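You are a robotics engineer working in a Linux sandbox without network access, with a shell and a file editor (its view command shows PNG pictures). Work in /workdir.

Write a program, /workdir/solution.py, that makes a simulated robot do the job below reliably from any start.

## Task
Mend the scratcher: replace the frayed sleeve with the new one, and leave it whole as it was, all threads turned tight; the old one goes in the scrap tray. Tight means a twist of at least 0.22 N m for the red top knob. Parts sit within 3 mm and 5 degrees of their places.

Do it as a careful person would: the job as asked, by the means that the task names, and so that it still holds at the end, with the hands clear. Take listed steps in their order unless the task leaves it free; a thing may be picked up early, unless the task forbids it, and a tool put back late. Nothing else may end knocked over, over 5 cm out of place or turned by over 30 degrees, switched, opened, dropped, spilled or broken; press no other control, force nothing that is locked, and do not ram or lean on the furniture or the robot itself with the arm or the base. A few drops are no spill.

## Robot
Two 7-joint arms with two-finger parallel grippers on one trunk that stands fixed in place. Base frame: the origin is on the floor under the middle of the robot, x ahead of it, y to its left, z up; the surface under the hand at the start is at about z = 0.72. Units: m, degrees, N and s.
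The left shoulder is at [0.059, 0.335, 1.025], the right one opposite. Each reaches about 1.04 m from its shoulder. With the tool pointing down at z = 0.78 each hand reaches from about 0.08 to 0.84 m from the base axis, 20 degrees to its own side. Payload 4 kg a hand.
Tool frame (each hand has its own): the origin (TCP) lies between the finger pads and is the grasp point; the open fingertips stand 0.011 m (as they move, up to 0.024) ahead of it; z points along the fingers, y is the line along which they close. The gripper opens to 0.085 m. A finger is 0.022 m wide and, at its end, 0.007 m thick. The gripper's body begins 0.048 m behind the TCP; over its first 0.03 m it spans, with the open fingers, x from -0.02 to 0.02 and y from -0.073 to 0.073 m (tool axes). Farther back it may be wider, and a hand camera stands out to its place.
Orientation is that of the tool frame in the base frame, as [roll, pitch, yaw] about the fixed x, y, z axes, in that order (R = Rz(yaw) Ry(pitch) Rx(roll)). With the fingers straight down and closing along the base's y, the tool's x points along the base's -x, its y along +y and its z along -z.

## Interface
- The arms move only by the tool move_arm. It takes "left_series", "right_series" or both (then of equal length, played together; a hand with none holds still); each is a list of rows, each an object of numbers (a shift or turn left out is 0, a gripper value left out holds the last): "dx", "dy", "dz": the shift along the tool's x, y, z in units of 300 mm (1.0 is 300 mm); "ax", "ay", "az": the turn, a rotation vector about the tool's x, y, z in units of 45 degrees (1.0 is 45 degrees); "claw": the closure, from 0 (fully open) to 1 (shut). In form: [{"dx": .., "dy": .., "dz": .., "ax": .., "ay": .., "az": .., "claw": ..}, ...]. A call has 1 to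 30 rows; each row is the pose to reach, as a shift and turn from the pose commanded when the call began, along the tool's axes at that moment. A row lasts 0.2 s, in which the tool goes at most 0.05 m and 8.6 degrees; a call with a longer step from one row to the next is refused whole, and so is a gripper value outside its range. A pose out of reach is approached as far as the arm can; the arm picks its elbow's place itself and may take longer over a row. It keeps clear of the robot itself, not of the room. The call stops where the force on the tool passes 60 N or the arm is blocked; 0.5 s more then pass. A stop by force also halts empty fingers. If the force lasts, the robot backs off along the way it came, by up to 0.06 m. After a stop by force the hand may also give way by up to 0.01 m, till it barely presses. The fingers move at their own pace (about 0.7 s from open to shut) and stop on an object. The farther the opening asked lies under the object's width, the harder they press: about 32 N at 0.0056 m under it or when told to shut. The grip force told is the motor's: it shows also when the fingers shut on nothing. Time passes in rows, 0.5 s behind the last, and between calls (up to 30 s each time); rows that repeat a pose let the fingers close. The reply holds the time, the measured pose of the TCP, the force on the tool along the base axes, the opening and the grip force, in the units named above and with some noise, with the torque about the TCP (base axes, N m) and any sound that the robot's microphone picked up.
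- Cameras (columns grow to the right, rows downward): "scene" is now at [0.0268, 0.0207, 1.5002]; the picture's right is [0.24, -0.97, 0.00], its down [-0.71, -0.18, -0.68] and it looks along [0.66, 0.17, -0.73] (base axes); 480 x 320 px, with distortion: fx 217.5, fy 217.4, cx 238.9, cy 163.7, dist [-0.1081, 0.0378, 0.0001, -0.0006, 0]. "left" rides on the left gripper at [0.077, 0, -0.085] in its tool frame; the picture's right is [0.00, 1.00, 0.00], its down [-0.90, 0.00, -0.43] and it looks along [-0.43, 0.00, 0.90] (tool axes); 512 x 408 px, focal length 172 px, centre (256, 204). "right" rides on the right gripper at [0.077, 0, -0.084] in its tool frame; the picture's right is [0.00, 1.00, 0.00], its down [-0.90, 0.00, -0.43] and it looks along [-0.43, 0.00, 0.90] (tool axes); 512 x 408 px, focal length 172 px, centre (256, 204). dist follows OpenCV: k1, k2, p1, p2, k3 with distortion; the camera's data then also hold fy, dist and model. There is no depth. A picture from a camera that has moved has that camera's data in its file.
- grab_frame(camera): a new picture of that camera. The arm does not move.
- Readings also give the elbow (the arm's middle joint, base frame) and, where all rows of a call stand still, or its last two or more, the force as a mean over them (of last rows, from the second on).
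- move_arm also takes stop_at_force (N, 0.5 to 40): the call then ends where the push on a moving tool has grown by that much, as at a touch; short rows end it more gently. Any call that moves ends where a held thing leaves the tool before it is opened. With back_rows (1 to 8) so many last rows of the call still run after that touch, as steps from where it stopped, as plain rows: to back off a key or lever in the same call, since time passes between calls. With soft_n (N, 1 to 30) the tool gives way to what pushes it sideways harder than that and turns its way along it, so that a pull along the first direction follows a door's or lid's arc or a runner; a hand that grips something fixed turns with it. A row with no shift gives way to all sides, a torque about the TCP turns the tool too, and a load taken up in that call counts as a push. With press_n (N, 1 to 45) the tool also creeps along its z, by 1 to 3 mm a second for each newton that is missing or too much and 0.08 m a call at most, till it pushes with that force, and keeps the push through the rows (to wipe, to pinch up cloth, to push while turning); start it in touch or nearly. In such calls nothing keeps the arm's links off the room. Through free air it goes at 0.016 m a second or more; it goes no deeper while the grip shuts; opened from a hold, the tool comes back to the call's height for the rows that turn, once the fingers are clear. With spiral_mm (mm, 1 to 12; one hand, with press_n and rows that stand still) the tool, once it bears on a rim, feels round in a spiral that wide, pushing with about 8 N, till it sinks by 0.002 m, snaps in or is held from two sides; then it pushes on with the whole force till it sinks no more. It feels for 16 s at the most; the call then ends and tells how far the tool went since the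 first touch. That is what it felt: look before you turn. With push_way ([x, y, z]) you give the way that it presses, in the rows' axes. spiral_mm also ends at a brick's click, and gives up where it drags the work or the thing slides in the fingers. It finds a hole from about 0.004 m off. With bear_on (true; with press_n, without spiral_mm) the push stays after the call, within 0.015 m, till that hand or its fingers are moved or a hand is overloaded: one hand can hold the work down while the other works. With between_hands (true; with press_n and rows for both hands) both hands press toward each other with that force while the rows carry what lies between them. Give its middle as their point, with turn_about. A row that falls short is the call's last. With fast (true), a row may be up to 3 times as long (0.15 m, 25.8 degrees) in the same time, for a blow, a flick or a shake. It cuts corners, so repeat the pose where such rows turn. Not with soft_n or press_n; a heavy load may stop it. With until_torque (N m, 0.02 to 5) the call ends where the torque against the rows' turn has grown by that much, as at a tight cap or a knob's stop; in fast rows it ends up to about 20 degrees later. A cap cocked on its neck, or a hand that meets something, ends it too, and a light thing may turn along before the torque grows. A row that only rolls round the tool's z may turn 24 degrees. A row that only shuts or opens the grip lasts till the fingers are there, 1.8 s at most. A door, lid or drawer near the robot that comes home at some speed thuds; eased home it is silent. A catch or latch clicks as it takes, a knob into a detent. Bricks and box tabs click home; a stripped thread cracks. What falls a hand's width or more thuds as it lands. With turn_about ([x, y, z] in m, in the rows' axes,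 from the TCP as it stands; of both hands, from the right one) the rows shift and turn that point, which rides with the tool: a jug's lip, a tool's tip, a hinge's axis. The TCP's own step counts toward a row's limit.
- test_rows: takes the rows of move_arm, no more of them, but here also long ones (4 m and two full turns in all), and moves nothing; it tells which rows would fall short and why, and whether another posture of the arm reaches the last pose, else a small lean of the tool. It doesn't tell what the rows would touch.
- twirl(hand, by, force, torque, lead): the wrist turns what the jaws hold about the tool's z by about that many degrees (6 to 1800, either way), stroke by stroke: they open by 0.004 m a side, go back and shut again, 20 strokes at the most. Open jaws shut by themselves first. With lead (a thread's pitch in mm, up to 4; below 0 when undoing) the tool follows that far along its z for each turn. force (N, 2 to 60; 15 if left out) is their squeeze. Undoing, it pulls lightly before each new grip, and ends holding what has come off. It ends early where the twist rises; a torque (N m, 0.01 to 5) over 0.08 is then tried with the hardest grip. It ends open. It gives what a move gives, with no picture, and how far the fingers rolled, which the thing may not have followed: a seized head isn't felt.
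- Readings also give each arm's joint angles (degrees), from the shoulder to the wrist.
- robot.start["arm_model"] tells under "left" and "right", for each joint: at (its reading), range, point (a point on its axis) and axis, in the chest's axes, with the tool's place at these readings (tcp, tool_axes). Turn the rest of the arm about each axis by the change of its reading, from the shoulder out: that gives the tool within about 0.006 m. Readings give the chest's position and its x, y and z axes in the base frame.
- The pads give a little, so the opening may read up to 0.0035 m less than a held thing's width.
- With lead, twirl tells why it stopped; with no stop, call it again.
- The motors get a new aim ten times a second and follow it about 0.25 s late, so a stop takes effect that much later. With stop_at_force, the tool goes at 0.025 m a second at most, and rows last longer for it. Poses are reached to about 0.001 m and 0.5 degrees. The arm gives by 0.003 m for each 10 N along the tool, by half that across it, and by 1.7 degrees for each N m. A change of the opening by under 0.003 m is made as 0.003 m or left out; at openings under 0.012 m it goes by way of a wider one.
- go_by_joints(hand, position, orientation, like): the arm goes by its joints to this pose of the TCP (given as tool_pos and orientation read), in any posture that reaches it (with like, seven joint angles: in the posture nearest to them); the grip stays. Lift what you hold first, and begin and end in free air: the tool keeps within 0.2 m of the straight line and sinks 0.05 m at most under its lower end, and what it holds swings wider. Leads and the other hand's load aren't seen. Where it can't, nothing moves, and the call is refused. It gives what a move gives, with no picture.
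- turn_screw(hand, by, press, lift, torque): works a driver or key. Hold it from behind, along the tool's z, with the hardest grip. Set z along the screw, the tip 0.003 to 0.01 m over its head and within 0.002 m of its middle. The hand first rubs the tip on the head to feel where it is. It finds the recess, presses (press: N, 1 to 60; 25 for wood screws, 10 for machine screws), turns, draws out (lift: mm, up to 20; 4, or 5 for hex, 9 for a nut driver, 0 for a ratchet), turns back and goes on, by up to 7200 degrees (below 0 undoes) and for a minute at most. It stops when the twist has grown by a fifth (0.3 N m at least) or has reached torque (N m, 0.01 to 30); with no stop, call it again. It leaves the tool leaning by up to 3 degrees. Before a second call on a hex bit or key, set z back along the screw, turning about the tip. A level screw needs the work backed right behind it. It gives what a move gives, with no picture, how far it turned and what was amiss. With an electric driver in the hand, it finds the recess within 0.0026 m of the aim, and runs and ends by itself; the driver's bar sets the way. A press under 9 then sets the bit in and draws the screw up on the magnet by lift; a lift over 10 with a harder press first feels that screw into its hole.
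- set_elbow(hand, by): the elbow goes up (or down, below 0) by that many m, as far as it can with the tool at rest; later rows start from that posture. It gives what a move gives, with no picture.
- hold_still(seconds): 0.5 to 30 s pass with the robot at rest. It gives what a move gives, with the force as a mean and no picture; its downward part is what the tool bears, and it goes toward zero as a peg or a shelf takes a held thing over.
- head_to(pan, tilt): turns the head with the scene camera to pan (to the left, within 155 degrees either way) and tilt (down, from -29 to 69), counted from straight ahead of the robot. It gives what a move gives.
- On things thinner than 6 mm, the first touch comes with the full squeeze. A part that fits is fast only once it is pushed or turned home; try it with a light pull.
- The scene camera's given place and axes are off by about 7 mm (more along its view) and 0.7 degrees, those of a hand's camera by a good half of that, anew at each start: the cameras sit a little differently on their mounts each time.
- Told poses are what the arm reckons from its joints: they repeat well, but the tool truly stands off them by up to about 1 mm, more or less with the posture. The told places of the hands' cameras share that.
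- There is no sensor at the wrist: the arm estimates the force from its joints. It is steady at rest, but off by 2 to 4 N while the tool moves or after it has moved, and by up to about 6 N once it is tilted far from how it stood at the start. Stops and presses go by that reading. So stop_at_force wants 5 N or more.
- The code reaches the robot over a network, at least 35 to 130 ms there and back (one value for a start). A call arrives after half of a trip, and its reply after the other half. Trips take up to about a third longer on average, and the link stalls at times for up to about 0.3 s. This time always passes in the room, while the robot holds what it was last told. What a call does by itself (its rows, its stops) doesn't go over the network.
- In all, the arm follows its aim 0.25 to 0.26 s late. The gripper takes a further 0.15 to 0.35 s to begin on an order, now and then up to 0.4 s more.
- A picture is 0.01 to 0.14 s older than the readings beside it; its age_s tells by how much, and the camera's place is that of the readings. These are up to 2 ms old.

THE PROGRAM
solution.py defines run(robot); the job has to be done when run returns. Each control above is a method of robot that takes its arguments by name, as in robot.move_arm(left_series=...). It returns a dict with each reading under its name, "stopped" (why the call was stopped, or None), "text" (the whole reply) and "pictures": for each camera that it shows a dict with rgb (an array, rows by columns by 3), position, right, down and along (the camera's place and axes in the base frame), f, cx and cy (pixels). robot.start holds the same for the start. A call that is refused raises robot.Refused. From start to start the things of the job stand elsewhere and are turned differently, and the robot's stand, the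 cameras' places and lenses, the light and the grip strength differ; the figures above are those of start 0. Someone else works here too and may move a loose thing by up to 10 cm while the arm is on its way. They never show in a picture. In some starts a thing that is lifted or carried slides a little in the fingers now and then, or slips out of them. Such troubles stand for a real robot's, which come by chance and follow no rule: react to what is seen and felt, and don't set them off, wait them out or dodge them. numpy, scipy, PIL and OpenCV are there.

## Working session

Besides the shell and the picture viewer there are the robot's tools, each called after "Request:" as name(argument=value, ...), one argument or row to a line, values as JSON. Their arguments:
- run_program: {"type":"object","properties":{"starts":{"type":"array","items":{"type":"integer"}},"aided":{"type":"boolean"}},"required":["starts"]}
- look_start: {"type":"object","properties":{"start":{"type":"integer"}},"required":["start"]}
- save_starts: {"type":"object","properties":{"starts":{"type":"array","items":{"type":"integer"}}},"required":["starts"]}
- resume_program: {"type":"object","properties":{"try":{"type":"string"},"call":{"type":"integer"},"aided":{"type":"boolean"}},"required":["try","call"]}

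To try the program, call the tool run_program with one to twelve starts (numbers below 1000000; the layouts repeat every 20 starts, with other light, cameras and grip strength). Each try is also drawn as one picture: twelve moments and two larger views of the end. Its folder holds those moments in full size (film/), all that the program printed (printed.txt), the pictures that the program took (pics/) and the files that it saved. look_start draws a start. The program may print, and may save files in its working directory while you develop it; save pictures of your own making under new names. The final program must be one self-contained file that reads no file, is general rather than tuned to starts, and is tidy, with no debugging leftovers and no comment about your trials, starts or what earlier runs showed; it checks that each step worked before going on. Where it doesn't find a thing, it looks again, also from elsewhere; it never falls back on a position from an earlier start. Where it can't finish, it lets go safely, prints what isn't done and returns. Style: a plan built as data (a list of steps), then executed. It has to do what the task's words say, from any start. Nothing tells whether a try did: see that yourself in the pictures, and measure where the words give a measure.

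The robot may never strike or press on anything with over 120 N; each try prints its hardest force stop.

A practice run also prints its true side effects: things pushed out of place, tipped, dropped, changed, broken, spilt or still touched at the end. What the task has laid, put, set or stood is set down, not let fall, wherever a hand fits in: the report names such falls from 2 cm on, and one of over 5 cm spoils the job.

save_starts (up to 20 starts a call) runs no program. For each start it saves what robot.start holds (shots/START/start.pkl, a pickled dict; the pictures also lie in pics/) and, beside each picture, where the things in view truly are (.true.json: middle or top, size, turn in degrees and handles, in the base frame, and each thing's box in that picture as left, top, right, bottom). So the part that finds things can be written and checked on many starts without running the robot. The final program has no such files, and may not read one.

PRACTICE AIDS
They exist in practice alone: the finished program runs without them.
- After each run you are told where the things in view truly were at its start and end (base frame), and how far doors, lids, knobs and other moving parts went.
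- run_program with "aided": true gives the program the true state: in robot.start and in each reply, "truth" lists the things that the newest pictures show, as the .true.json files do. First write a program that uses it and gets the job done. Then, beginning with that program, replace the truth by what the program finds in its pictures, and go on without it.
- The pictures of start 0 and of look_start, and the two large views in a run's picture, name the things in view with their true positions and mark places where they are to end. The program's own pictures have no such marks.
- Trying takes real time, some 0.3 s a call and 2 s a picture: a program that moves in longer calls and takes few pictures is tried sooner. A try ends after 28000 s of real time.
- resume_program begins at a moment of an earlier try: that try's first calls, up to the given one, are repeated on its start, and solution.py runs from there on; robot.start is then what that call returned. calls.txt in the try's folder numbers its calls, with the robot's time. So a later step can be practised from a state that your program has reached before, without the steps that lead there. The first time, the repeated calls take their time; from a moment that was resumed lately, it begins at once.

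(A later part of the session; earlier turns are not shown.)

```bash
cd /workdir && cat dev/src/e_job.py
```

```text
# ---------------------------------------------------------------- the job

class Job:
    """The steps of the plan, and the looking and handling that they are made of."""

    def __init__(self, robot):
        self.link = Link(robot)
        self.arms = {side: Arm(self.link, side) for side in ('left', 'right')}
        self.scene = Scene(list(self.arms.values()))
        self.parts = self.scene.parts
        self.head_error = np.zeros(3)

    def use(self, arm):
        """Send the other arm to rest."""
        for other in self.arms.values():
            if other is not arm:
                other.rest()
        return arm

    def nearest_arm(self, point):
        return self.use(min(self.arms.values(), key=lambda arm: arm.distance(point) + 0.08 * arm.resting))

    # -- looking

    def post_has_moved(self):
        """Check the scratcher's place with the head camera."""
        plate = find_plate(self.link.look('scene'), self.scene.post + self.head_error, 0.13)
        if plate and apart(plate[0] - self.head_error, self.scene.post) > 0.02:
            self.scene.move_post(plate[0] - self.head_error, plate[1])
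            return True
        return False

    def see_plate(self, arm, part):
        """Look at the scratcher with the empty hand, turned as it will be when it brings the part."""
        scene = self.scene
        for back in (0.11, 0.11, 0.16, 0.07):
            seat = scene.seat(part)
            position, rotation = grasp(part, seat, scene.heading_for(arm, part, seat), scene.tilt_for(arm, part))
            arm.travel(at_height(position - rotation.apply(UP) * back, HIGH - 0.02), rotation)
            view = arm.look()
            plate = find_plate(view, scene.post, 0.12)
            if not plate:
                self.post_has_moved()
                continue
            scene.move_post(*plate)
            if apart(plate[0], seat) < 0.01:
                return view
        raise Trouble('the scratcher is not to be seen')

    def see_post(self, arm, part):
        """Measure the post: roughly by its plate, then closely by its stud."""
        for height in (0.025, 0.04, 0.015):
            self.see_plate(arm, part)
            arm.move((at_height(self.scene.post, STUD_TOP + height), arm.aim[1]))
            stud = find_stud(arm.look(), self.scene.post)
            if stud:
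                self.scene.move_post(stud.centre)
                return
        raise Trouble('the stud is not to be seen')

    def sight(self, view, part, near, within):
        """A part, lying as it is thought to, that is no farther than this from a place."""
        if part.is_ball:
            found = find_ball(view, part, near, within, self.possible(part))
            if found and part.place != 'post' and abs(found.centre[2] - near[2]) < 0.02:
                ray = found.centre - view.eye
                found.centre = view.eye + ray * (near[2] - view.eye[2]) / ray[2]
            return found
        if part.axis[2] > 0.98:
            return find_standing(view, part, near, within, self.possible(part))
        return find_lying(view, part, near, within, self.possible(part))

    def track(self, arm, part, required=True):
        """Measure a part anew with the hand camera; tells how far it is from where it was thought."""
        view, before, scene = arm.look(), part.centre, self.scene
        found = self.sight(view, part, before, 0.012)
        if not found or found.score < 0.3:
            plate = part.place == 'post' and find_plate(view, scene.post, 0.12)
            near, within = (at_height(plate[0], before[2]), 0.012) if plate else (before, 0.12)
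            found = best_of([found, self.sight(view, part, near, within)]) if plate or part.place != 'post' else found
        if found:
            part.centre, part.axis = found.centre, found.axis * np.sign(found.axis @ part.axis)
            if part.place == 'post':
                scene.move_post(found.centre)
        elif required:
            part.place = 'unknown'
            raise Trouble(f'the {part.name} is not where it was')
        return norm(part.centre - before)

    @staticmethod
    def track_load(arm):
        """Measure how the part sits in the fingers; tells whether that could be seen."""
        part, view = arm.load, arm.look()
        centre, axis = arm.load_pose()
        if part.is_ball:
            found = find_ball(view, part, centre, 0.02)
        else:
            found = find_held(view, part, centre, axis, arm.pose()[1])
            if found and norm(found.axis - axis) > (0.06 if part.is_thin else 0.02):
                axis = found.axis
        if found:
            ray = unit(centre - view.eye)
            farther = (found.centre - centre) @ ray  # too unsure to tell of a small slide
            arm.note_load(part, found.centre - ray * farther * (abs(farther) < 0.003), axis)
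        return bool(found)

    def possible(self, part, refuted=()):
        """A test of whether the part can be at a place: over the table, and where nothing else is."""
        scene = self.scene
        taken = [other.centre for other in scene.loose(part)] + list(refuted)
        if part.place != 'post':
            taken.append(scene.post)

        def allowed(points):
            good = (scene.on_map(scene.inland, points) > 0) & (scene.on_map(scene.clutter, points) > 0)
            for point in taken:
                good = good & (apart(points, point) > 0.028)
            return good
        return allowed if part.place != 'post' else anywhere

    def view_from_above(self, arm, part, point, ahead=0.03, aside=0.0, lowest=HIGH):
        """A picture straight down, with `point` so far ahead and aside, from as low as is safe."""
        heading = arm.heading(point, min(arm.easy_swing(point), 60))
        rotation = attitude(heading, 25)
        position = point - level(heading) * ahead - level(heading + 90) * aside - rotation.apply(CAMERA)
        position = arm.reachable(at_height(position, HIGH), rotation)[0]
        z = next((z for z in np.arange(lowest, HIGH, 0.03) if arm.reaches(at_height(position, z), rotation)
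                  and self.scene.room([(at_height(position, z), rotation)], part) > 0.03), HIGH)
        arm.travel(at_height(position, z), rotation, slack=0.1)
        return arm.look()

    def spot(self, view, part, near, within, refuted=()):
        """The best sighting of a part, standing or lying, on the table or on the plate."""
        scene, allowed = self.scene, self.possible(part, refuted)
        if part.is_ball:
            return find_ball(view, part, at_height(near, TABLE + 0.03), within,
                             lambda centre: allowed(centre) and abs(centre[2] - scene.ground(centre) - 0.02) < 0.03)
        found = []
        for ground in (TABLE, PLATE_TOP) if scene.plate_gap(near) < within else (TABLE,):
            def there(points, on_plate=ground > TABLE):
                return allowed(points) & ((scene.plate_gap(points) == 0) == on_plate)
            found.append(find_standing(view, part, at_height(near, ground + part.below), within, there))
            if not part.is_thin:
                found.append(find_lying(view, part, at_height(near, ground + part.radius), within, there))
        return best_of(found)

    def inspect(self, part, near):
        """Look closely from above at how a part lies; tells whether it is there."""
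        arm = self.nearest_arm(near)
        if part.is_ball:
            views = [self.view_from_above(arm, part, near, *offset, TABLE + 0.1)
                     for offset in ((0.11, 0), (0.02, 0.11), (0.02, -0.11), (-0.045, 0))]
            found = knob_pose(views, part, near)
            if found and found.centre[2] - self.scene.ground(found.centre) < 0.019 and found.axis[2] > 0:
                found.axis = UP
            if found:
                found.centre[2] = self.scene.ground(found.centre) + min(part.depth(found.axis), 0.0235)
        else:
            found = self.spot(self.view_from_above(arm, part, near, lowest=TABLE + 0.14), part, near, 0.05)
        if found:
            part.place, part.centre, part.axis = 'table', found.centre, found.axis * np.sign(
                1 if part.is_ball else found.axis[2] + 1e-9)
        return bool(found)

    def find_on_post(self, arm, part):
        """See whether a part is on the post, at its seat or caught on top."""
        view, seat = self.see_plate(arm, part), self.scene.seat(part)
        part.place = 'post'
        if part.is_ball:
            found = [find_ball(view, part, seat, 0.01)]
        else:
            found = [find_standing(view, part, at_height(seat, z), 0.007) for z in (part.seat, POST_TOP + part.below)]
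        found = best_of(found)
        if found:
            part.centre, part.axis = found.centre, UP
        else:
            part.place = 'unknown'
        return bool(found)

    def search(self, part):
        """Look for a part: about where it was last, then over the whole table, at last from low down."""
        scene, last = self.scene, part.centre
        if last is not None and apart(last, scene.post) < 0.025 and self.find_on_post(self.nearest_arm(last), part):
            return
        refuted = []
        for xs, ys, lowest in (((0.68, 0.42), (-0.35, 0.0, 0.35), HIGH),
                               ((0.78, 0.58, 0.38), (-0.5, -0.25, 0.0, 0.25, 0.5), TABLE + 0.18)):
            stations = [np.array([x, y, TABLE]) for y in ys for x in xs]
            if last is not None:
                stations = sorted([last] + stations, key=lambda station: apart(station, last))
            for station in stations:
                view = self.view_from_above(self.nearest_arm(station), part, station, 0.08, lowest=lowest)
                for _ in range(2):
                    found = self.spot(view, part, station, 0.33, refuted)
                    if not found:
                        break
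                    if self.inspect(part, found.centre):
                        return
                    refuted.append(found.centre)
            if last is not None and self.find_on_post(self.nearest_arm(scene.post), part):
                return
        raise Trouble(f'the {part.name} is nowhere to be seen')

    # -- handling

    def reach_round(self, arm, part):
        """Bring the open fingers round a standing part, looking at it again at each stage."""
        scene = self.scene
        arm.open()
        for _ in range(5):
            heading, tilt = scene.heading_for(arm, part, part.centre), scene.tilt_for(arm, part)
            for stage, slack in enumerate((0.02, 0.012, 0.012, 0.008)):
                end = grasp(part, part.centre, heading, tilt)
                pose = (*way_in(*end), end)[stage]
                if stage == 0:
                    arm.travel(*pose)
                elif norm(pose[0] - arm.aim[0]) > 0.025:
                    arm.creep(pose)
                else:
                    continue
                moved = self.track(arm, part, required=pose is not end)
                if moved > slack:
                    break
            else:
                if moved > (0.0008 if part.is_ball else 0.002):
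                    arm.creep(grasp(part, part.centre, heading, tilt))
                return
        raise Trouble(f'the {part.name} does not stay in its place')

    @staticmethod
    def close_on(arm, part):
        """Close the fingers, which centres the part between them, and check that it is there."""
        width = arm.grip(2 * part.radius - 0.009)
        if abs(width - 2 * part.radius) > 0.005:
            raise Trouble(f'the fingers missed the {part.name}')
        arm.note_load(part, part.centre, part.axis)
        arm.load_centre[1] = arm.load_axis[1] = 0.0
        arm.load_axis = unit(arm.load_axis)

    def lift_off_post(self, arm):
        """Draw the held part up till it is clear of the stud, if it is round the post."""
        for _ in range(3):
            centre, axis = arm.load_pose()
            rise = STUD_TOP + 0.012 + arm.load.depth(axis) - centre[2]
            if rise < 0.004 or apart(centre, self.scene.post) > 0.03:
                return
            arm.creep(arm.shifted(UP * rise))
            if not self.track_load(arm):
                arm.try_move(arm.shifted(UP * 0.02), pace=0.01)

    def carry(self, arm, centre, rotation, berth=0.0):
        """Bring the held part over a place, keeping as low as the things on the way allow."""
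        self.lift_off_post(arm)
        start = arm.aim
        end = at_height(arm.placing(centre, rotation)[0], start[0][2]), rotation
        line = [start] + arm.between(start, end, 0.025)
        heights = self.scene.carrying_heights(arm, line, berth)
        poses = [start]
        for step in range(len(line) - 1):
            z = max(heights[step:step + 2])
            if abs(z - poses[-1][0][2]) > 0.01:
                poses.append((at_height(line[step][0], z), line[step][1]))
            poses.append((at_height(line[step + 1][0], z), line[step + 1][1]))
        arm.move(*poses[1:], pace=0.028)

    def hover(self, arm, centre):
        """Bring the held part over a place, turned as it is best set down."""
        part, tilt = arm.load, settling(arm.load, arm.load_axis)[1]
        self.carry(arm, centre, attitude(self.scene.heading_for(arm, part, centre, tilt), tilt))

    def let_go(self, arm, place):
        part, arm.load = arm.load, None
        part.place, (part.centre, part.axis) = place, arm.load_pose()
        arm.open()
        arm.move(arm.reachable(*way_in(*arm.aim)[-1]), pace=0.02)

    def set_down(self, arm, centre):
        """Lower the held part till it rests at a place, let go, and see how it stays."""
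        part, ground = arm.load, self.scene.ground(centre)
        self.hover(arm, centre)
        self.track_load(arm)
        self.hover(arm, centre)
        resting = ground + part.depth(arm.load_pose()[1])
        for _ in range(3):
            if not arm.lower(arm.load_pose()[0][2] - resting + 0.025) or arm.load_pose()[0][2] < resting + 0.005:
                break
        if arm.load_pose()[0][2] > resting + 0.02:
            self.scene.block(centre)
            raise Trouble(f'something is in the way under the {part.name}')
        self.let_go(arm, 'table')
        if part.axis[2] > 0.98:
            part.centre, part.axis = at_height(part.centre, ground + part.below), UP
            self.track(arm, part)
        elif not self.inspect(part, part.centre):
            part.place = 'unknown'

    def right_up(self, part, taker):
        """Take a fallen or awkwardly placed part from above, and set it down better."""
        ways = [(*way, arm) for arm in self.arms.values() for way in self.scene.ways_to_right(arm, part)]
        if not ways:
            raise Trouble(f'no hand gets at the {part.name}')
        _, offset, rotation, part.axis, arm = min(ways, key=lambda way: way[0])
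        self.use(arm).open()
        arm.travel(at_height(part.centre + offset, HIGH - 0.02), rotation)
        arm.creep((part.centre + offset + UP * 0.05, rotation))
< truncated lines 306-319 >
...art, [part.centre] + [goal] * (goal is not None), arms)
            if arm:
                return self.use(arm)
            if part.place == 'post':
                break
            self.right_up(part, min(arms, key=lambda each: each.distance(scene.post if goal is None else goal)))
        raise Trouble(f'the {part.name} cannot be got hold of')

    def bring_over_post(self, arm, part):
        """Take a part and hold it upright just above the stud."""
        scene = self.scene
        self.see_post(arm, part)
        self.reach_round(arm, part)
        self.close_on(arm, part)
        seat = scene.seat(part)
        rotation = attitude(scene.heading_for(arm, part, seat), scene.tilt_for(arm, part))
        self.carry(arm, seat, rotation, berth=0.09)
        if not self.track_load(arm) or lean_of(rotation.apply(arm.load_axis)) > 12:
            raise Trouble(f'the {part.name} has shifted in the fingers')
        arm.move(arm.placing(at_height(seat, STUD_TOP + 0.008 + part.below), arm.upright(rotation)))
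        if self.post_has_moved():
            raise Trouble('the scratcher has been moved')

    # -- the knob's thread

    @staticmethod
    def pinch(arm, knob, width):
        """Centre the fingers on the knob if they are open, and close them."""
        pose = grasp(knob, knob.centre, facing(arm.aim[1]), round(lean_of(arm.aim[1].apply(-UP)) / SLANT) * SLANT)
        if arm.read('grip_width') > 0.055 and norm(pose[0] - arm.aim[0]) > 0.0008:
            arm.move(pose)
        if abs(arm.grip(width) - 0.047) > 0.003:
            raise Trouble('the fingers missed the knob')

    def loosen(self, arm, knob, turns):
        """Turn the knob anticlockwise in strokes, following it up its thread."""
        left = turns * 360
        while left > 20:
            arm.revolve(knob.centre, -min(arm.room_to_turn(knob.centre, -1), left))
            self.pinch(arm, knob, HARD_PINCH)
            angle = min(arm.room_to_turn(knob.centre, 1), left)
            rise = min(angle / 360 * PITCH, knob.seat + THREAD_TURNS * PITCH - knob.centre[2])
            if angle < 20 or arm.revolve(knob.centre, angle, rise):
                raise Trouble('the hand cannot turn the knob')
            knob.centre = knob.centre + UP * rise
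            left -= angle
            arm.grip(LOOSE_PINCH)

    @staticmethod
    def rewind(arm, knob, angle):
        """Turn the open hand back, unless it has room to turn clockwise by this angle."""
        if arm.room_to_turn(knob.centre, -1) < angle:
            arm.revolve(knob.centre, min(arm.room_to_turn(knob.centre, 1), angle + 2))

    def turn_down(self, arm, knob, width, most, **options):
        """One clockwise stroke, following the knob down its thread."""
        self.pinch(arm, knob, width)
        angle = min(most, arm.room_to_turn(knob.centre, -1))
        drop = np.clip(knob.centre[2] - knob.seat, 0, angle / 360 * PITCH)
        if angle < 20 or arm.revolve(knob.centre, -angle, -drop, **options):
            raise Trouble('the hand cannot turn the knob')
        knob.centre = knob.centre - UP * drop
        arm.grip(LOOSE_PINCH)

    def tighten(self, arm, knob):
        """Turn on in small steps with the hardest grip; tells whether the knob bore enough twist.

        The arm's own friction is read with open fingers, before and after, and taken off.
        """
        def step():
            arm.revolve(knob.centre, -2.5)
            return arm.read('ft_torque')[2]

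        self.rewind(arm, knob, 80)
        steps = int(np.clip(arm.room_to_turn(knob.centre, -1) / 2.5 - 10, 8, 20))
        idle = np.mean([step() for _ in range(5)])
        self.pinch(arm, knob, HARD_PINCH)
        torques = [step() for _ in range(5)]
        while np.mean(torques[-5:]) - idle < 1.75 * TIGHT and len(torques) < steps:
            torques.append(step())
        arm.grip(LOOSE_PINCH)
        idle = max(idle, np.mean([step() for _ in range(5)]))
        return np.convolve(torques, np.ones(5) / 5, 'valid').max() - idle > 1.5 * TIGHT

    @staticmethod
    def unwind(arm, centre):
        """Turn the open hand back to its easy heading."""
        if lean_of(arm.aim[1].apply(-UP)) < 5:
            arm.revolve(centre, arm.sign * (arm.swing(*arm.aim) - arm.easy_swing(centre)))

    def seat_knob(self, arm, knob):
        """Set the knob on the stud, and give it a first turn before letting go."""
        self.bring_over_post(arm, knob)
        arm.revolve(arm.load_pose()[0], arm.room_to_turn(arm.load_pose()[0], 1) / 2)
        arm.move(arm.placing(at_height(self.scene.post, arm.load_pose()[0][2]), arm.aim[1]))
        mouth = knob.seat + THREAD_TURNS * PITCH
        arm.lower(0.03, 5.0)
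        for _ in range(3):
            self.track_load(arm)
            if abs(arm.load_pose()[0][2] - mouth) < 0.0022:
                break
            arm.feel_down(6, 4)
        else:
            raise Trouble('the knob does not find the stud')
        knob.place, knob.centre, arm.load = 'post', at_height(arm.load_pose()[0], mouth), None
        self.turn_down(arm, knob, HARD_PINCH, 360, press_n=4, push_way=arm.aim[1].inv().apply(-UP).tolist())

    # -- the steps of the plan

    def survey(self):
        """Find the scratcher and the tray with the head camera, and map the table."""
        self.stand_clear()
        for pan, tilt in ((0, 52), (20, 48), (-20, 48), (0, 40), (0, 64)):
            self.link.call('head_to', pan=pan, tilt=tilt)
            view = self.link.look('scene')
            plate = find_plate(view, np.array([0.55, 0.0]), 0.45)
            tray = find_tray(view, np.array([0.55, 0.2]), 0.6)
            if plate and tray:
                self.scene.move_post(*plate)
                self.scene.tray, self.scene.tray_heading = tray
                self.scene.draw_map(view)
                return
        raise Trouble('the scratcher or the scrap tray is not to be seen')

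    def calibrate(self, side):
        """Work out a hand camera's mounting error from several views of the knob."""
        arm, knob, scene = self.use(self.arms[side]), self.parts['knob'], self.scene
        views = [(0, 60, 0, 0.17), (0, 65, 0, 0.075), (-25, 35, -75, 0.07), (-25, 35, 75, 0.07), (-25, 45, 0, 0.07)]
        if scene.tilt_for(arm, knob) == 0:
            views += [(85, 0, 0, 0.048), (-85, 0, 0, 0.048)]
        sightings = []
        for change, tilt, roll, back in views:
            swing = arm.easy_swing(knob.centre) * (tilt > 0) + change
            rotation = attitude(arm.heading(knob.centre, swing), tilt, roll)
            position = at_height(knob.centre, knob.seat) - rotation.apply(UP * back) + UP * 0.025 * (tilt > 0)
            if not arm.reaches(position, rotation):
                continue
            arm.move((position, rotation))
            view = self.link.look(side)
            found = find_ball(view, knob, knob.centre, 0.13)
            if not found:
                raise Trouble('the knob is not to be seen')
            if apart(found.centre, knob.centre) > 0.02 and sightings:
                scene.move_post(found.centre)
                raise Trouble('the scratcher has been moved')
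            scene.move_post(found.centre)
            sightings.append((view, found.centre))
        if len(sightings) < 4:
            raise Trouble(f'the {side} camera got too few views of the knob')
        mount, centre, miss = fit_mount(sightings, knob.seat)
        if miss > 0.002:
            raise Trouble(f'the views of the {side} camera disagree')
        arm.mount = mount
        scene.move_post(centre)
        arm.rest()
        plate = find_plate(self.link.look('scene'), centre, 0.04)
        if plate and apart(plate[0], centre) < 0.03:
            self.head_error = plate[0] - scene.post

    def locate(self, name):
        self.search(self.parts[name])

    def unscrew(self, name):
        """Unscrew the knob and stand it on the table."""
        knob = self.parts[name]
        arm = self.make_ready(knob)
        if knob.place != 'post':
            return
        self.reach_round(arm, knob)
        turns = THREAD_TURNS + 0.6 - max(0.0, knob.centre[2] - knob.seat - 0.001) / PITCH
        for _ in range(4):
            arm.grip(LOOSE_PINCH)
            self.loosen(arm, knob, turns)
            self.unwind(arm, knob.centre)
            self.close_on(arm, knob)
            seated = arm.aim
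            if not arm.try_move(arm.shifted(UP * 0.016), pace=0.003, stop_at_force=7):
                self.set_down(arm, self.scene.free_spot(arm, knob, self.scene.post))
                return
            arm.load, knob.place, turns = None, 'post', 1.5
            arm.move(seated)
        raise Trouble('the knob does not come off')

    def put_aside(self, name):
        """Draw a part off the post and stand it on the table."""
        part = self.parts[name]
        arm = self.make_ready(part)
        if part.place == 'post':
            self.reach_round(arm, part)
            self.close_on(arm, part)
            self.set_down(arm, self.scene.free_spot(arm, part, self.scene.post))
            self.make_ready(part)

    def scrap(self, name):
        """Draw a part off the post and set it down in the tray."""
        part, scene = self.parts[name], self.scene

        def see_tray():
            tray = find_tray(self.link.look('scene'), scene.tray, 0.15)
            if tray:
                scene.tray, scene.tray_heading = tray[0] - self.head_error, tray[1]

        def in_tray():
            see_tray()
            return box_gap(part.centre, scene.tray, scene.tray_heading, np.subtract(TRAY_HALF, 0.018)) == 0

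        if part.place == 'unknown':
            self.search(part)
        if not in_tray():
            arm = self.make_ready(part, scene.tray + UP * part.below,
                                  [min(self.arms.values(), key=lambda each: each.distance(scene.tray)).side])
            self.reach_round(arm, part)
            self.close_on(arm, part)
            self.hover(arm, scene.tray + UP * part.below)
            see_tray()
            self.set_down(arm, scene.tray + UP * part.below)
            if part.place == 'unknown' or not in_tray():
                raise Trouble(f'the {part.name} is not in the tray')
        part.place = 'tray'

    def slide_on(self, name):
        """Put a sleeve or the collar over the post, and lower it on to its seat."""
        part = self.parts[name]
        arm = self.make_ready(part, self.scene.seat(part))
        if part.place == 'post' and part.centre[2] < part.seat + 0.003:
            return
        self.bring_over_post(arm, part)
        for force in (7, 7, 9, 9, 12):
            touched = arm.lower(max(arm.load_pose()[0][2] - part.seat, 0) + 0.008, force)
            if touched and arm.load_pose()[0][2] > POST_TOP + part.below - 0.006:
                arm.feel_down(8, 5)
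            if not touched or arm.load_pose()[0][2] < part.seat + 0.004:
                break
        self.track_load(arm)
        if abs(arm.load_pose()[0][2] - part.seat) > 0.009:
            raise Trouble(f'the {part.name} does not go down to its seat')
        self.let_go(arm, 'post')
        if not self.find_on_post(arm, part) or part.centre[2] > part.seat + 0.003:
            raise Trouble(f'the {part.name} is not on its seat')

    def screw_on(self, name):
        """Set the knob on the stud, run it down, and turn it tight."""
        knob = self.parts[name]
        if knob.place == 'table' and not self.inspect(knob, knob.centre):
            knob.place = 'unknown'
        arm = self.make_ready(knob, self.scene.seat(knob))
        if knob.place == 'post':
            self.reach_round(arm, knob)
            arm.grip(LOOSE_PINCH)
        else:
            self.seat_knob(arm, knob)
        while knob.centre[2] > knob.seat + 0.1 * PITCH:
            angle = (knob.centre[2] - knob.seat) / PITCH * 360
            self.rewind(arm, knob, angle)
            self.turn_down(arm, knob, LIGHT_PINCH, angle)
        for _ in range(8):
            tight = self.tighten(arm, knob)
            if tight:
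                break
            self.rewind(arm, knob, 150)
            self.turn_down(arm, knob, LIGHT_PINCH, 150)
        self.unwind(arm, knob.centre)
        arm.open()
        arm.move(way_in(*arm.aim)[-1])
        self.track(arm, knob)
        if knob.centre[2] > knob.seat + 0.003:
            self.unscrew(name)
            raise Trouble('the knob did not run down its thread')
        if not tight:
            raise Trouble('the knob is not tight yet')

    def stand_clear(self):
        for arm in self.arms.values():
            arm.rest()

    def recover(self, in_place):
        """Put down what is held, take the hands out of the things and see where the scratcher is.

        A held part is taken to a free place, or else lowered where it is.
        """
        for arm in self.arms.values():
            if arm.load and in_place:
                arm.lower(arm.aim[0][2] - TABLE)
                self.let_go(arm, 'unknown')
            elif arm.load:
                self.set_down(arm, self.scene.free_spot(arm, arm.load, arm.load_pose()[0]))
            if not arm.resting:
                arm.open()
                if arm.aim[0][2] < HIGH - 0.025:
                    arm.creep(arm.reachable(at_height(arm.aim[0], HIGH - 0.02), arm.aim[1]))
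        if self.scene.post is not None:
            self.post_has_moved()


PLAN = [
    ('find the scratcher and the tray', Job.survey, ()),
    ('calibrate the left camera', Job.calibrate, ('left',)),
    ('calibrate the right camera', Job.calibrate, ('right',)),
    ('find the new sleeve', Job.locate, ('new',)),
    ('unscrew the knob', Job.unscrew, ('knob',)),
    ('take off the blue sleeve', Job.put_aside, ('blue',)),
    ('take off the collar', Job.put_aside, ('collar',)),
    ('put the frayed sleeve in the scrap tray', Job.scrap, ('frayed',)),
    ('put on the new sleeve', Job.slide_on, ('new',)),
    ('put the collar back', Job.slide_on, ('collar',)),
    ('put the blue sleeve back', Job.slide_on, ('blue',)),
    ('screw the knob on tight', Job.screw_on, ('knob',)),
    ('take the hands away', Job.stand_clear, ()),
]
TRIES = 5


def attempt(job, action, arguments):
    """Do one step, trying again after trouble; tells whether it got done."""
    for _ in range(TRIES):
        try:
            action(job, *arguments)
            return True
        except Trouble as trouble:
            print(f'  {trouble}')
        for count in range(TRIES):
            try:
                job.recover(in_place=count > 2)
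                break
            except Trouble as trouble:
                print(f'  {trouble}')
    return False


def run(robot):
    job = Job(robot)
    for number, (title, action, arguments) in enumerate(PLAN):
        print(title)
        if not attempt(job, action, arguments):
            attempt(job, Job.stand_clear, ())
            print('Not done: ' + '; '.join(step[0] for step in PLAN[number:]) + '.')
            return
    print('The scratcher is mended.')
```

```bash
cd /workdir && sed -n 296,328p dev/src/e_job.py; cat dev/hooks.py dev/exp_drop.py dev/build.sh dev/ed.py dev/lg.sh dev/v.py dev/show.py
```

```text
    def right_up(self, part, taker):
        """Take a fallen or awkwardly placed part from above, and set it down better."""
        ways = [(*way, arm) for arm in self.arms.values() for way in self.scene.ways_to_right(arm, part)]
        if not ways:
            raise Trouble(f'no hand gets at the {part.name}')
        _, offset, rotation, part.axis, arm = min(ways, key=lambda way: way[0])
        self.use(arm).open()
        arm.travel(at_height(part.centre + offset, HIGH - 0.02), rotation)
        arm.creep((part.centre + offset + UP * 0.05, rotation))
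        if self.track(arm, part) > 0.01:
            return
        arm.creep((part.centre + offset, rotation))
        self.close_on(arm, part)
        self.set_down(arm, self.scene.free_spot(arm, part, part.centre, taker))

    def make_ready(self, part, goal=None, sides=('left', 'right')):
        """See to it that a part stands where an arm can take it, on to `goal`; returns that arm."""
        scene, arms = self.scene, [self.arms[side] for side in sides]
        for _ in range(8):
            if part.place == 'unknown':
                self.search(part)
            stands = part.axis[2] > 0.98 and (part.place == 'post' or scene.plate_gap(part.centre) > 0)
            arm = stands and scene.best_arm(part, [part.centre] + [goal] * (goal is not None), arms)
            if arm:
                return self.use(arm)
            if part.place == 'post':
                break
            self.right_up(part, min(arms, key=lambda each: each.distance(scene.post if goal is None else goal)))
        raise Trouble(f'the {part.name} cannot be got hold of')

    def bring_over_post(self, arm, part):
        """Take a part and hold it upright just above the stud."""


# ================= development hooks =================
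import traceback as _tb, pickle as _pk, sys as _sys, builtins as _bi, time as _time
_S = {'n': 0, 'truth': {}, 'link': None, 'calls': 0, 'rel': None}
_NAMES = {'red knob': 'red top knob'}
_log = open('log.txt', 'w', buffering=1)
def _say(*a):
    t = _S['link'].readings.get('time', 0) if _S['link'] else 0
    _bi.print(f"[{_S['calls']} {t:.0f}s]", *a, file=_log)
def print(*a):
    _say('##', *a)
    if a and str(a[0]).startswith(('  ', 'Not', 'The')): _bi.print(f"[{_S['calls']}]", *a)
def _true(part):
    t = _S['truth'].get(_NAMES.get(part.name, part.name))
    if t is None or 'centre' not in t: return None
    c = np.array(t['centre'])
    return c - UP * 0.0045 * np.cos(np.radians(t['tilt'])) if part.is_ball else c
def _mm(v): return '(' + ' '.join(f'{x*1e3:.1f}' for x in v) + ')'
_call = Link.call
def _call2(self, control, **kw):
    _S['link'] = self; _S['calls'] += 1
    r = _call(self, control, **kw)
    if r.get('truth'): _S['truth'] = {t['name']: t for t in r['truth']}
    if control == 'grab_frame':
        job = _S.get('job'); cam = kw['camera']
        _pk.dump(dict(pictures=r['pictures'], truth=r.get('truth', []), who=[f.name for f in _tb.extract_stack()[-12:]],
                      mount=job.arms[cam].mount if job and cam != 'scene' else np.zeros(7),
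                      readings={k: v for k, v in self.readings.items() if k.startswith(('left_', 'right_'))},
                      post=job.scene.post if job else None, parts={k: (p.place, p.centre, p.axis) for k, p in job.parts.items()} if job else None), open(f"p{_S['calls']:04d}.pkl", 'wb'))
    elif control == 'move_arm' and 'quiet' in _S:
        _S['quiet'].append(r[('left' if 'left_series' in kw else 'right') + '_ft_torque'][2])
    elif control == 'move_arm':
        h = 'left' if 'left_series' in kw else 'right'; job = _S.get('job'); arm = job.arms[h]; ex = ''
        if arm.load and _true(arm.load) is not None:
            t = _S['truth'][_NAMES.get(arm.load.name, arm.load.name)]
            ex = f" load err {_mm(arm.load_pose()[0] - _true(arm.load))} tilt {t['tilt']} est {lean_of(arm.load_pose()[1]):.1f}"
        heard = [l for l in r['text'].split('\n') if 'heard' in l or 'since the first' in l]
        _say(' mv', next(n for n in (_sys._getframe(i).f_code.co_name for i in range(2, 12)) if n not in ('try_move', 'move', 'creep', 'play', 'call', '_call2', '<genexpr>')), h[0], len(kw[h + '_series']), r[h + '_tool_pos'], 'F', r[h + '_contact_force'], 'Tz', r[h + '_ft_torque'][2], 'w', r[h + '_grip_width'], r[h + '_grasp_force'],
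             'J', [round(x) for x in r[h + '_joint angles']], 'ez', round(r[h + '_elbow'][2], 2), (r['stopped'] or '')[:90], *heard, ex)
    return r
Link.call = _call2
_init = Job.__init__
def _init2(self, robot):
    _S['job'] = self; _init(self, robot)
Job.__init__ = _init2
def _wrap_part(name):
    f = globals()[name]
    def g(view, part, *a, **k):
        r = f(view, part, *a, **k); t = _true(part); T = _S['truth'].get(_NAMES.get(part.name, part.name), {})
        if _sys._getframe(1).f_code.co_name != '<listcomp>' and _sys._getframe(1).f_code.co_name != 'knob_pose' or name != 'find_ball':
            _say(' see', name, part.name, 'NONE' if not r else f"{_mm(r.centre - t) if t is not None else np.round(r.centre, 4)} {r.score:.2f} lean {lean_of(r.axis):.0f}/{T.get('tilt')} h {heading_of(r.axis):.0f}")
        return r
    globals()[name] = g
for _n in ('find_standing', 'find_ball', 'find_lying', 'knob_pose'): _wrap_part(_n)
_fp = find_plate
def find_plate(view, *a):
    r = _fp(view, *a); t = _S['truth'].get('scratcher base')
    _say(' see plate', 'head' if 'dist' in view.picture else 'hand', 'NONE' if not r else f"{_mm((r[0] - t['centre'])[:2]) if t else np.round(r[0], 4)} " + ' '.join(f'{x:.2f}' for x in r[2:]))
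    return r
_cal = fit_mount
def fit_mount(*a):
    r = _cal(*a); t = _true(_S['job'].parts['knob'])
    _say(' see calib', len(a[0]), _mm(r[0][:3]), np.round(np.degrees(r[0][3:6]), 2), round(r[0][6], 3), _mm(r[1] - t) if t is not None else r[1], _mm([r[2]]))
    return r
_tl = Job.track_load
def _tl2(arm):
    b = arm.load_pose(); ok = _tl(arm); c, ax = arm.load_pose(); t = _true(arm.load)
    _say(' see load', arm.load.name, ok, 'change', _mm(c - b[0]), 'err', _mm(c - t) if t is not None else np.round(c, 4), f'lean {lean_of(ax):.1f}', 'true', _S['truth'].get(_NAMES.get(arm.load.name, arm.load.name), {}).get('tilt'))
    return ok
Job.track_load = staticmethod(_tl2)
_fst = find_stud
def find_stud(view, near):
    r = _fst(view, near); t = _S['truth'].get('scratcher base')
    _say(' see stud', 'NONE' if not r else f"{_mm((r.centre - t['centre'])[:2]) if t else np.round(r.centre, 4)} {r.score:.2f}")
    return r
_tg = Job.tighten
def _tg2(self, arm, knob):
    _S['quiet'] = []; r = _tg(self, arm, knob); q = _S.pop('quiet')
    _say(' twist', r, ' '.join(f'{x:.2f}' for x in q)); return r
Job.tighten = _tg2
_fs = Scene.free_spot
def _fs2(self, arm, part, *a):
    t0 = _time.process_time(); r = _fs(self, arm, part, *a); _say(' spot', part.name, arm.side, np.round(r, 2), f'{_time.process_time() - t0:.1f}s'); return r
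Scene.free_spot = _fs2

_move = Arm.move
_D = {'rng': None, 'done': set(), 'step': None}
def _move2(self, *poses, **o):
    names = [f.name for f in _tb.extract_stack()]
    if _D['rng'] is None: _D['rng'] = np.random.default_rng(int(self.link.robot.start['left_tool_pos'][0] * 1e5) + 7)
    rng = _D['rng']
    if self.load and names[-2] == 'carry' and len(poses) > 4 and 'recover' not in names and 'right_up' not in names:
        key = self.load.name, 'bring_over_post' in names
        if key not in _D['done']:
            _D['done'].add(key)
            if rng.random() < (0.25 if self.load.is_ball else 0.6):
                n = rng.integers(2, len(poses)); _move(self, *poses[:n], **o)
                part = self.load; part.place, part.centre, self.load = 'unknown', self.load_pose()[0], None
                v = rng.normal(size=3) * [0.012, 0.012, 0]; r = rng.normal(size=3) * 3
                p, R = self.aim; rows = [dict(self.row(R.inv().apply(v) * k, r * k), claw=0.0) for k in (0.3, 1, 2, 3)]
                self.play(rows, (p + 3 * v, R * Rotation.from_rotvec(3 * r, degrees=True)))
                self.look(); t = _S['truth'].get(_NAMES.get(part.name, part.name), {})
                raise Trouble(f"DROP {part.name} z {part.centre[2]:.2f} -> {t.get('centre')} {t.get('tilt')}")
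    return _move(self, *poses, **o)
Arm.move = _move2
cd /workdir/dev; cat src/[a-z]_*.py > main.py
if [ "$1" = final ]; then cp main.py ../solution.py; else cat main.py hooks.py $@ > ../solution.py; fi
python3 -m pyflakes main.py 2>/dev/null; python3 -m py_compile ../solution.py; wc -l main.py; date
def edit(p, pairs):
    p='/workdir/dev/src/'+p; s=open(p).read()
    for a,b in pairs:
        if isinstance(a,tuple):
            i=s.index(a[0]); j=s.index(a[1],i); s=s[:i]+b+s[j:]
        else:
            assert s.count(a)==1,(p,a,s.count(a)); s=s.replace(a,b)
    open(p,'w').write(s)
awk -F'[][ ]' -v a=$2 -v b=$3 '$2>=a && $2<=b' runs/$1/log.txt | sed 's/mv _call2//; s/J \[.*ez \([0-9.]*\)/ez\1/; s/the force on the tool changed by as much as was asked; the[a-z ]*/FORCE /; s/stopped in row/STOP/' | cut -c1-${4:-230}
import pickle,glob,json,os
exec(''.join(open(f'/workdir/dev/src/{n}.py').read() for n in ('a_head','b_vision')))
np.set_printoptions(precision=4,suppress=True,linewidth=200)
P=make_parts()
def load(f):
    r=pickle.load(open(f,'rb')); return list(r['pictures'].values())[0],{t['name']:t for t in r.get('truth',[])}
def pic(run,st,k):
    r=pickle.load(open(glob.glob(f'/workdir/runs/{run:03d}_start{st}')[0]+f'/p{k:04d}.pkl','rb')); return r
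def vw(r,raw=False):
    m=np.zeros(7); 
    if not raw: m[:len(r['mount'])]=r['mount']
    return View(list(r['pictures'].values())[0],m)
def tru(r): return {t['name']:t for t in r['truth']}
def allpics(pat,who=None):
    for f in sorted(glob.glob(f'/workdir/runs/{pat}/p[0-9]*.pkl')):
        r=pickle.load(open(f,'rb'))
        if who is None or any(w in r['who'] for w in who.split()):
            d,n=f.split('/')[-2:]; yield f"{int(d[:3])}:{d.split('start')[1]}:{int(n[1:5])}",r
import cv2,numpy as np,sys,pickle,glob
cols=int(sys.argv[1]); sc=float(sys.argv[2]); ims=[]
for n in sys.argv[3:]:
    run,st,k=n.split(':'); d=glob.glob(f'/workdir/runs/{int(run):03d}_start{st}')[0]
    im=list(pickle.load(open(f'{d}/p{int(k):04d}.pkl','rb'))['pictures'].values())[0]['rgb'][...,::-1]
    c=np.zeros((408,512,3),np.uint8); h,w=min(408,im.shape[0]),min(512,im.shape[1]); c[:h,:w]=im[:h,:w]
    cv2.putText(c,n,(5,18),0,0.6,(0,255,255),2); ims.append(c)
while len(ims)%cols: ims.append(ims[0]*0)
m=np.vstack([np.hstack(ims[i:i+cols]) for i in range(0,len(ims),cols)])
cv2.imwrite('/workdir/pics/a.png',cv2.resize(m,None,fx=sc,fy=sc,interpolation=cv2.INTER_CUBIC if sc>1 else cv2.INTER_AREA))
```

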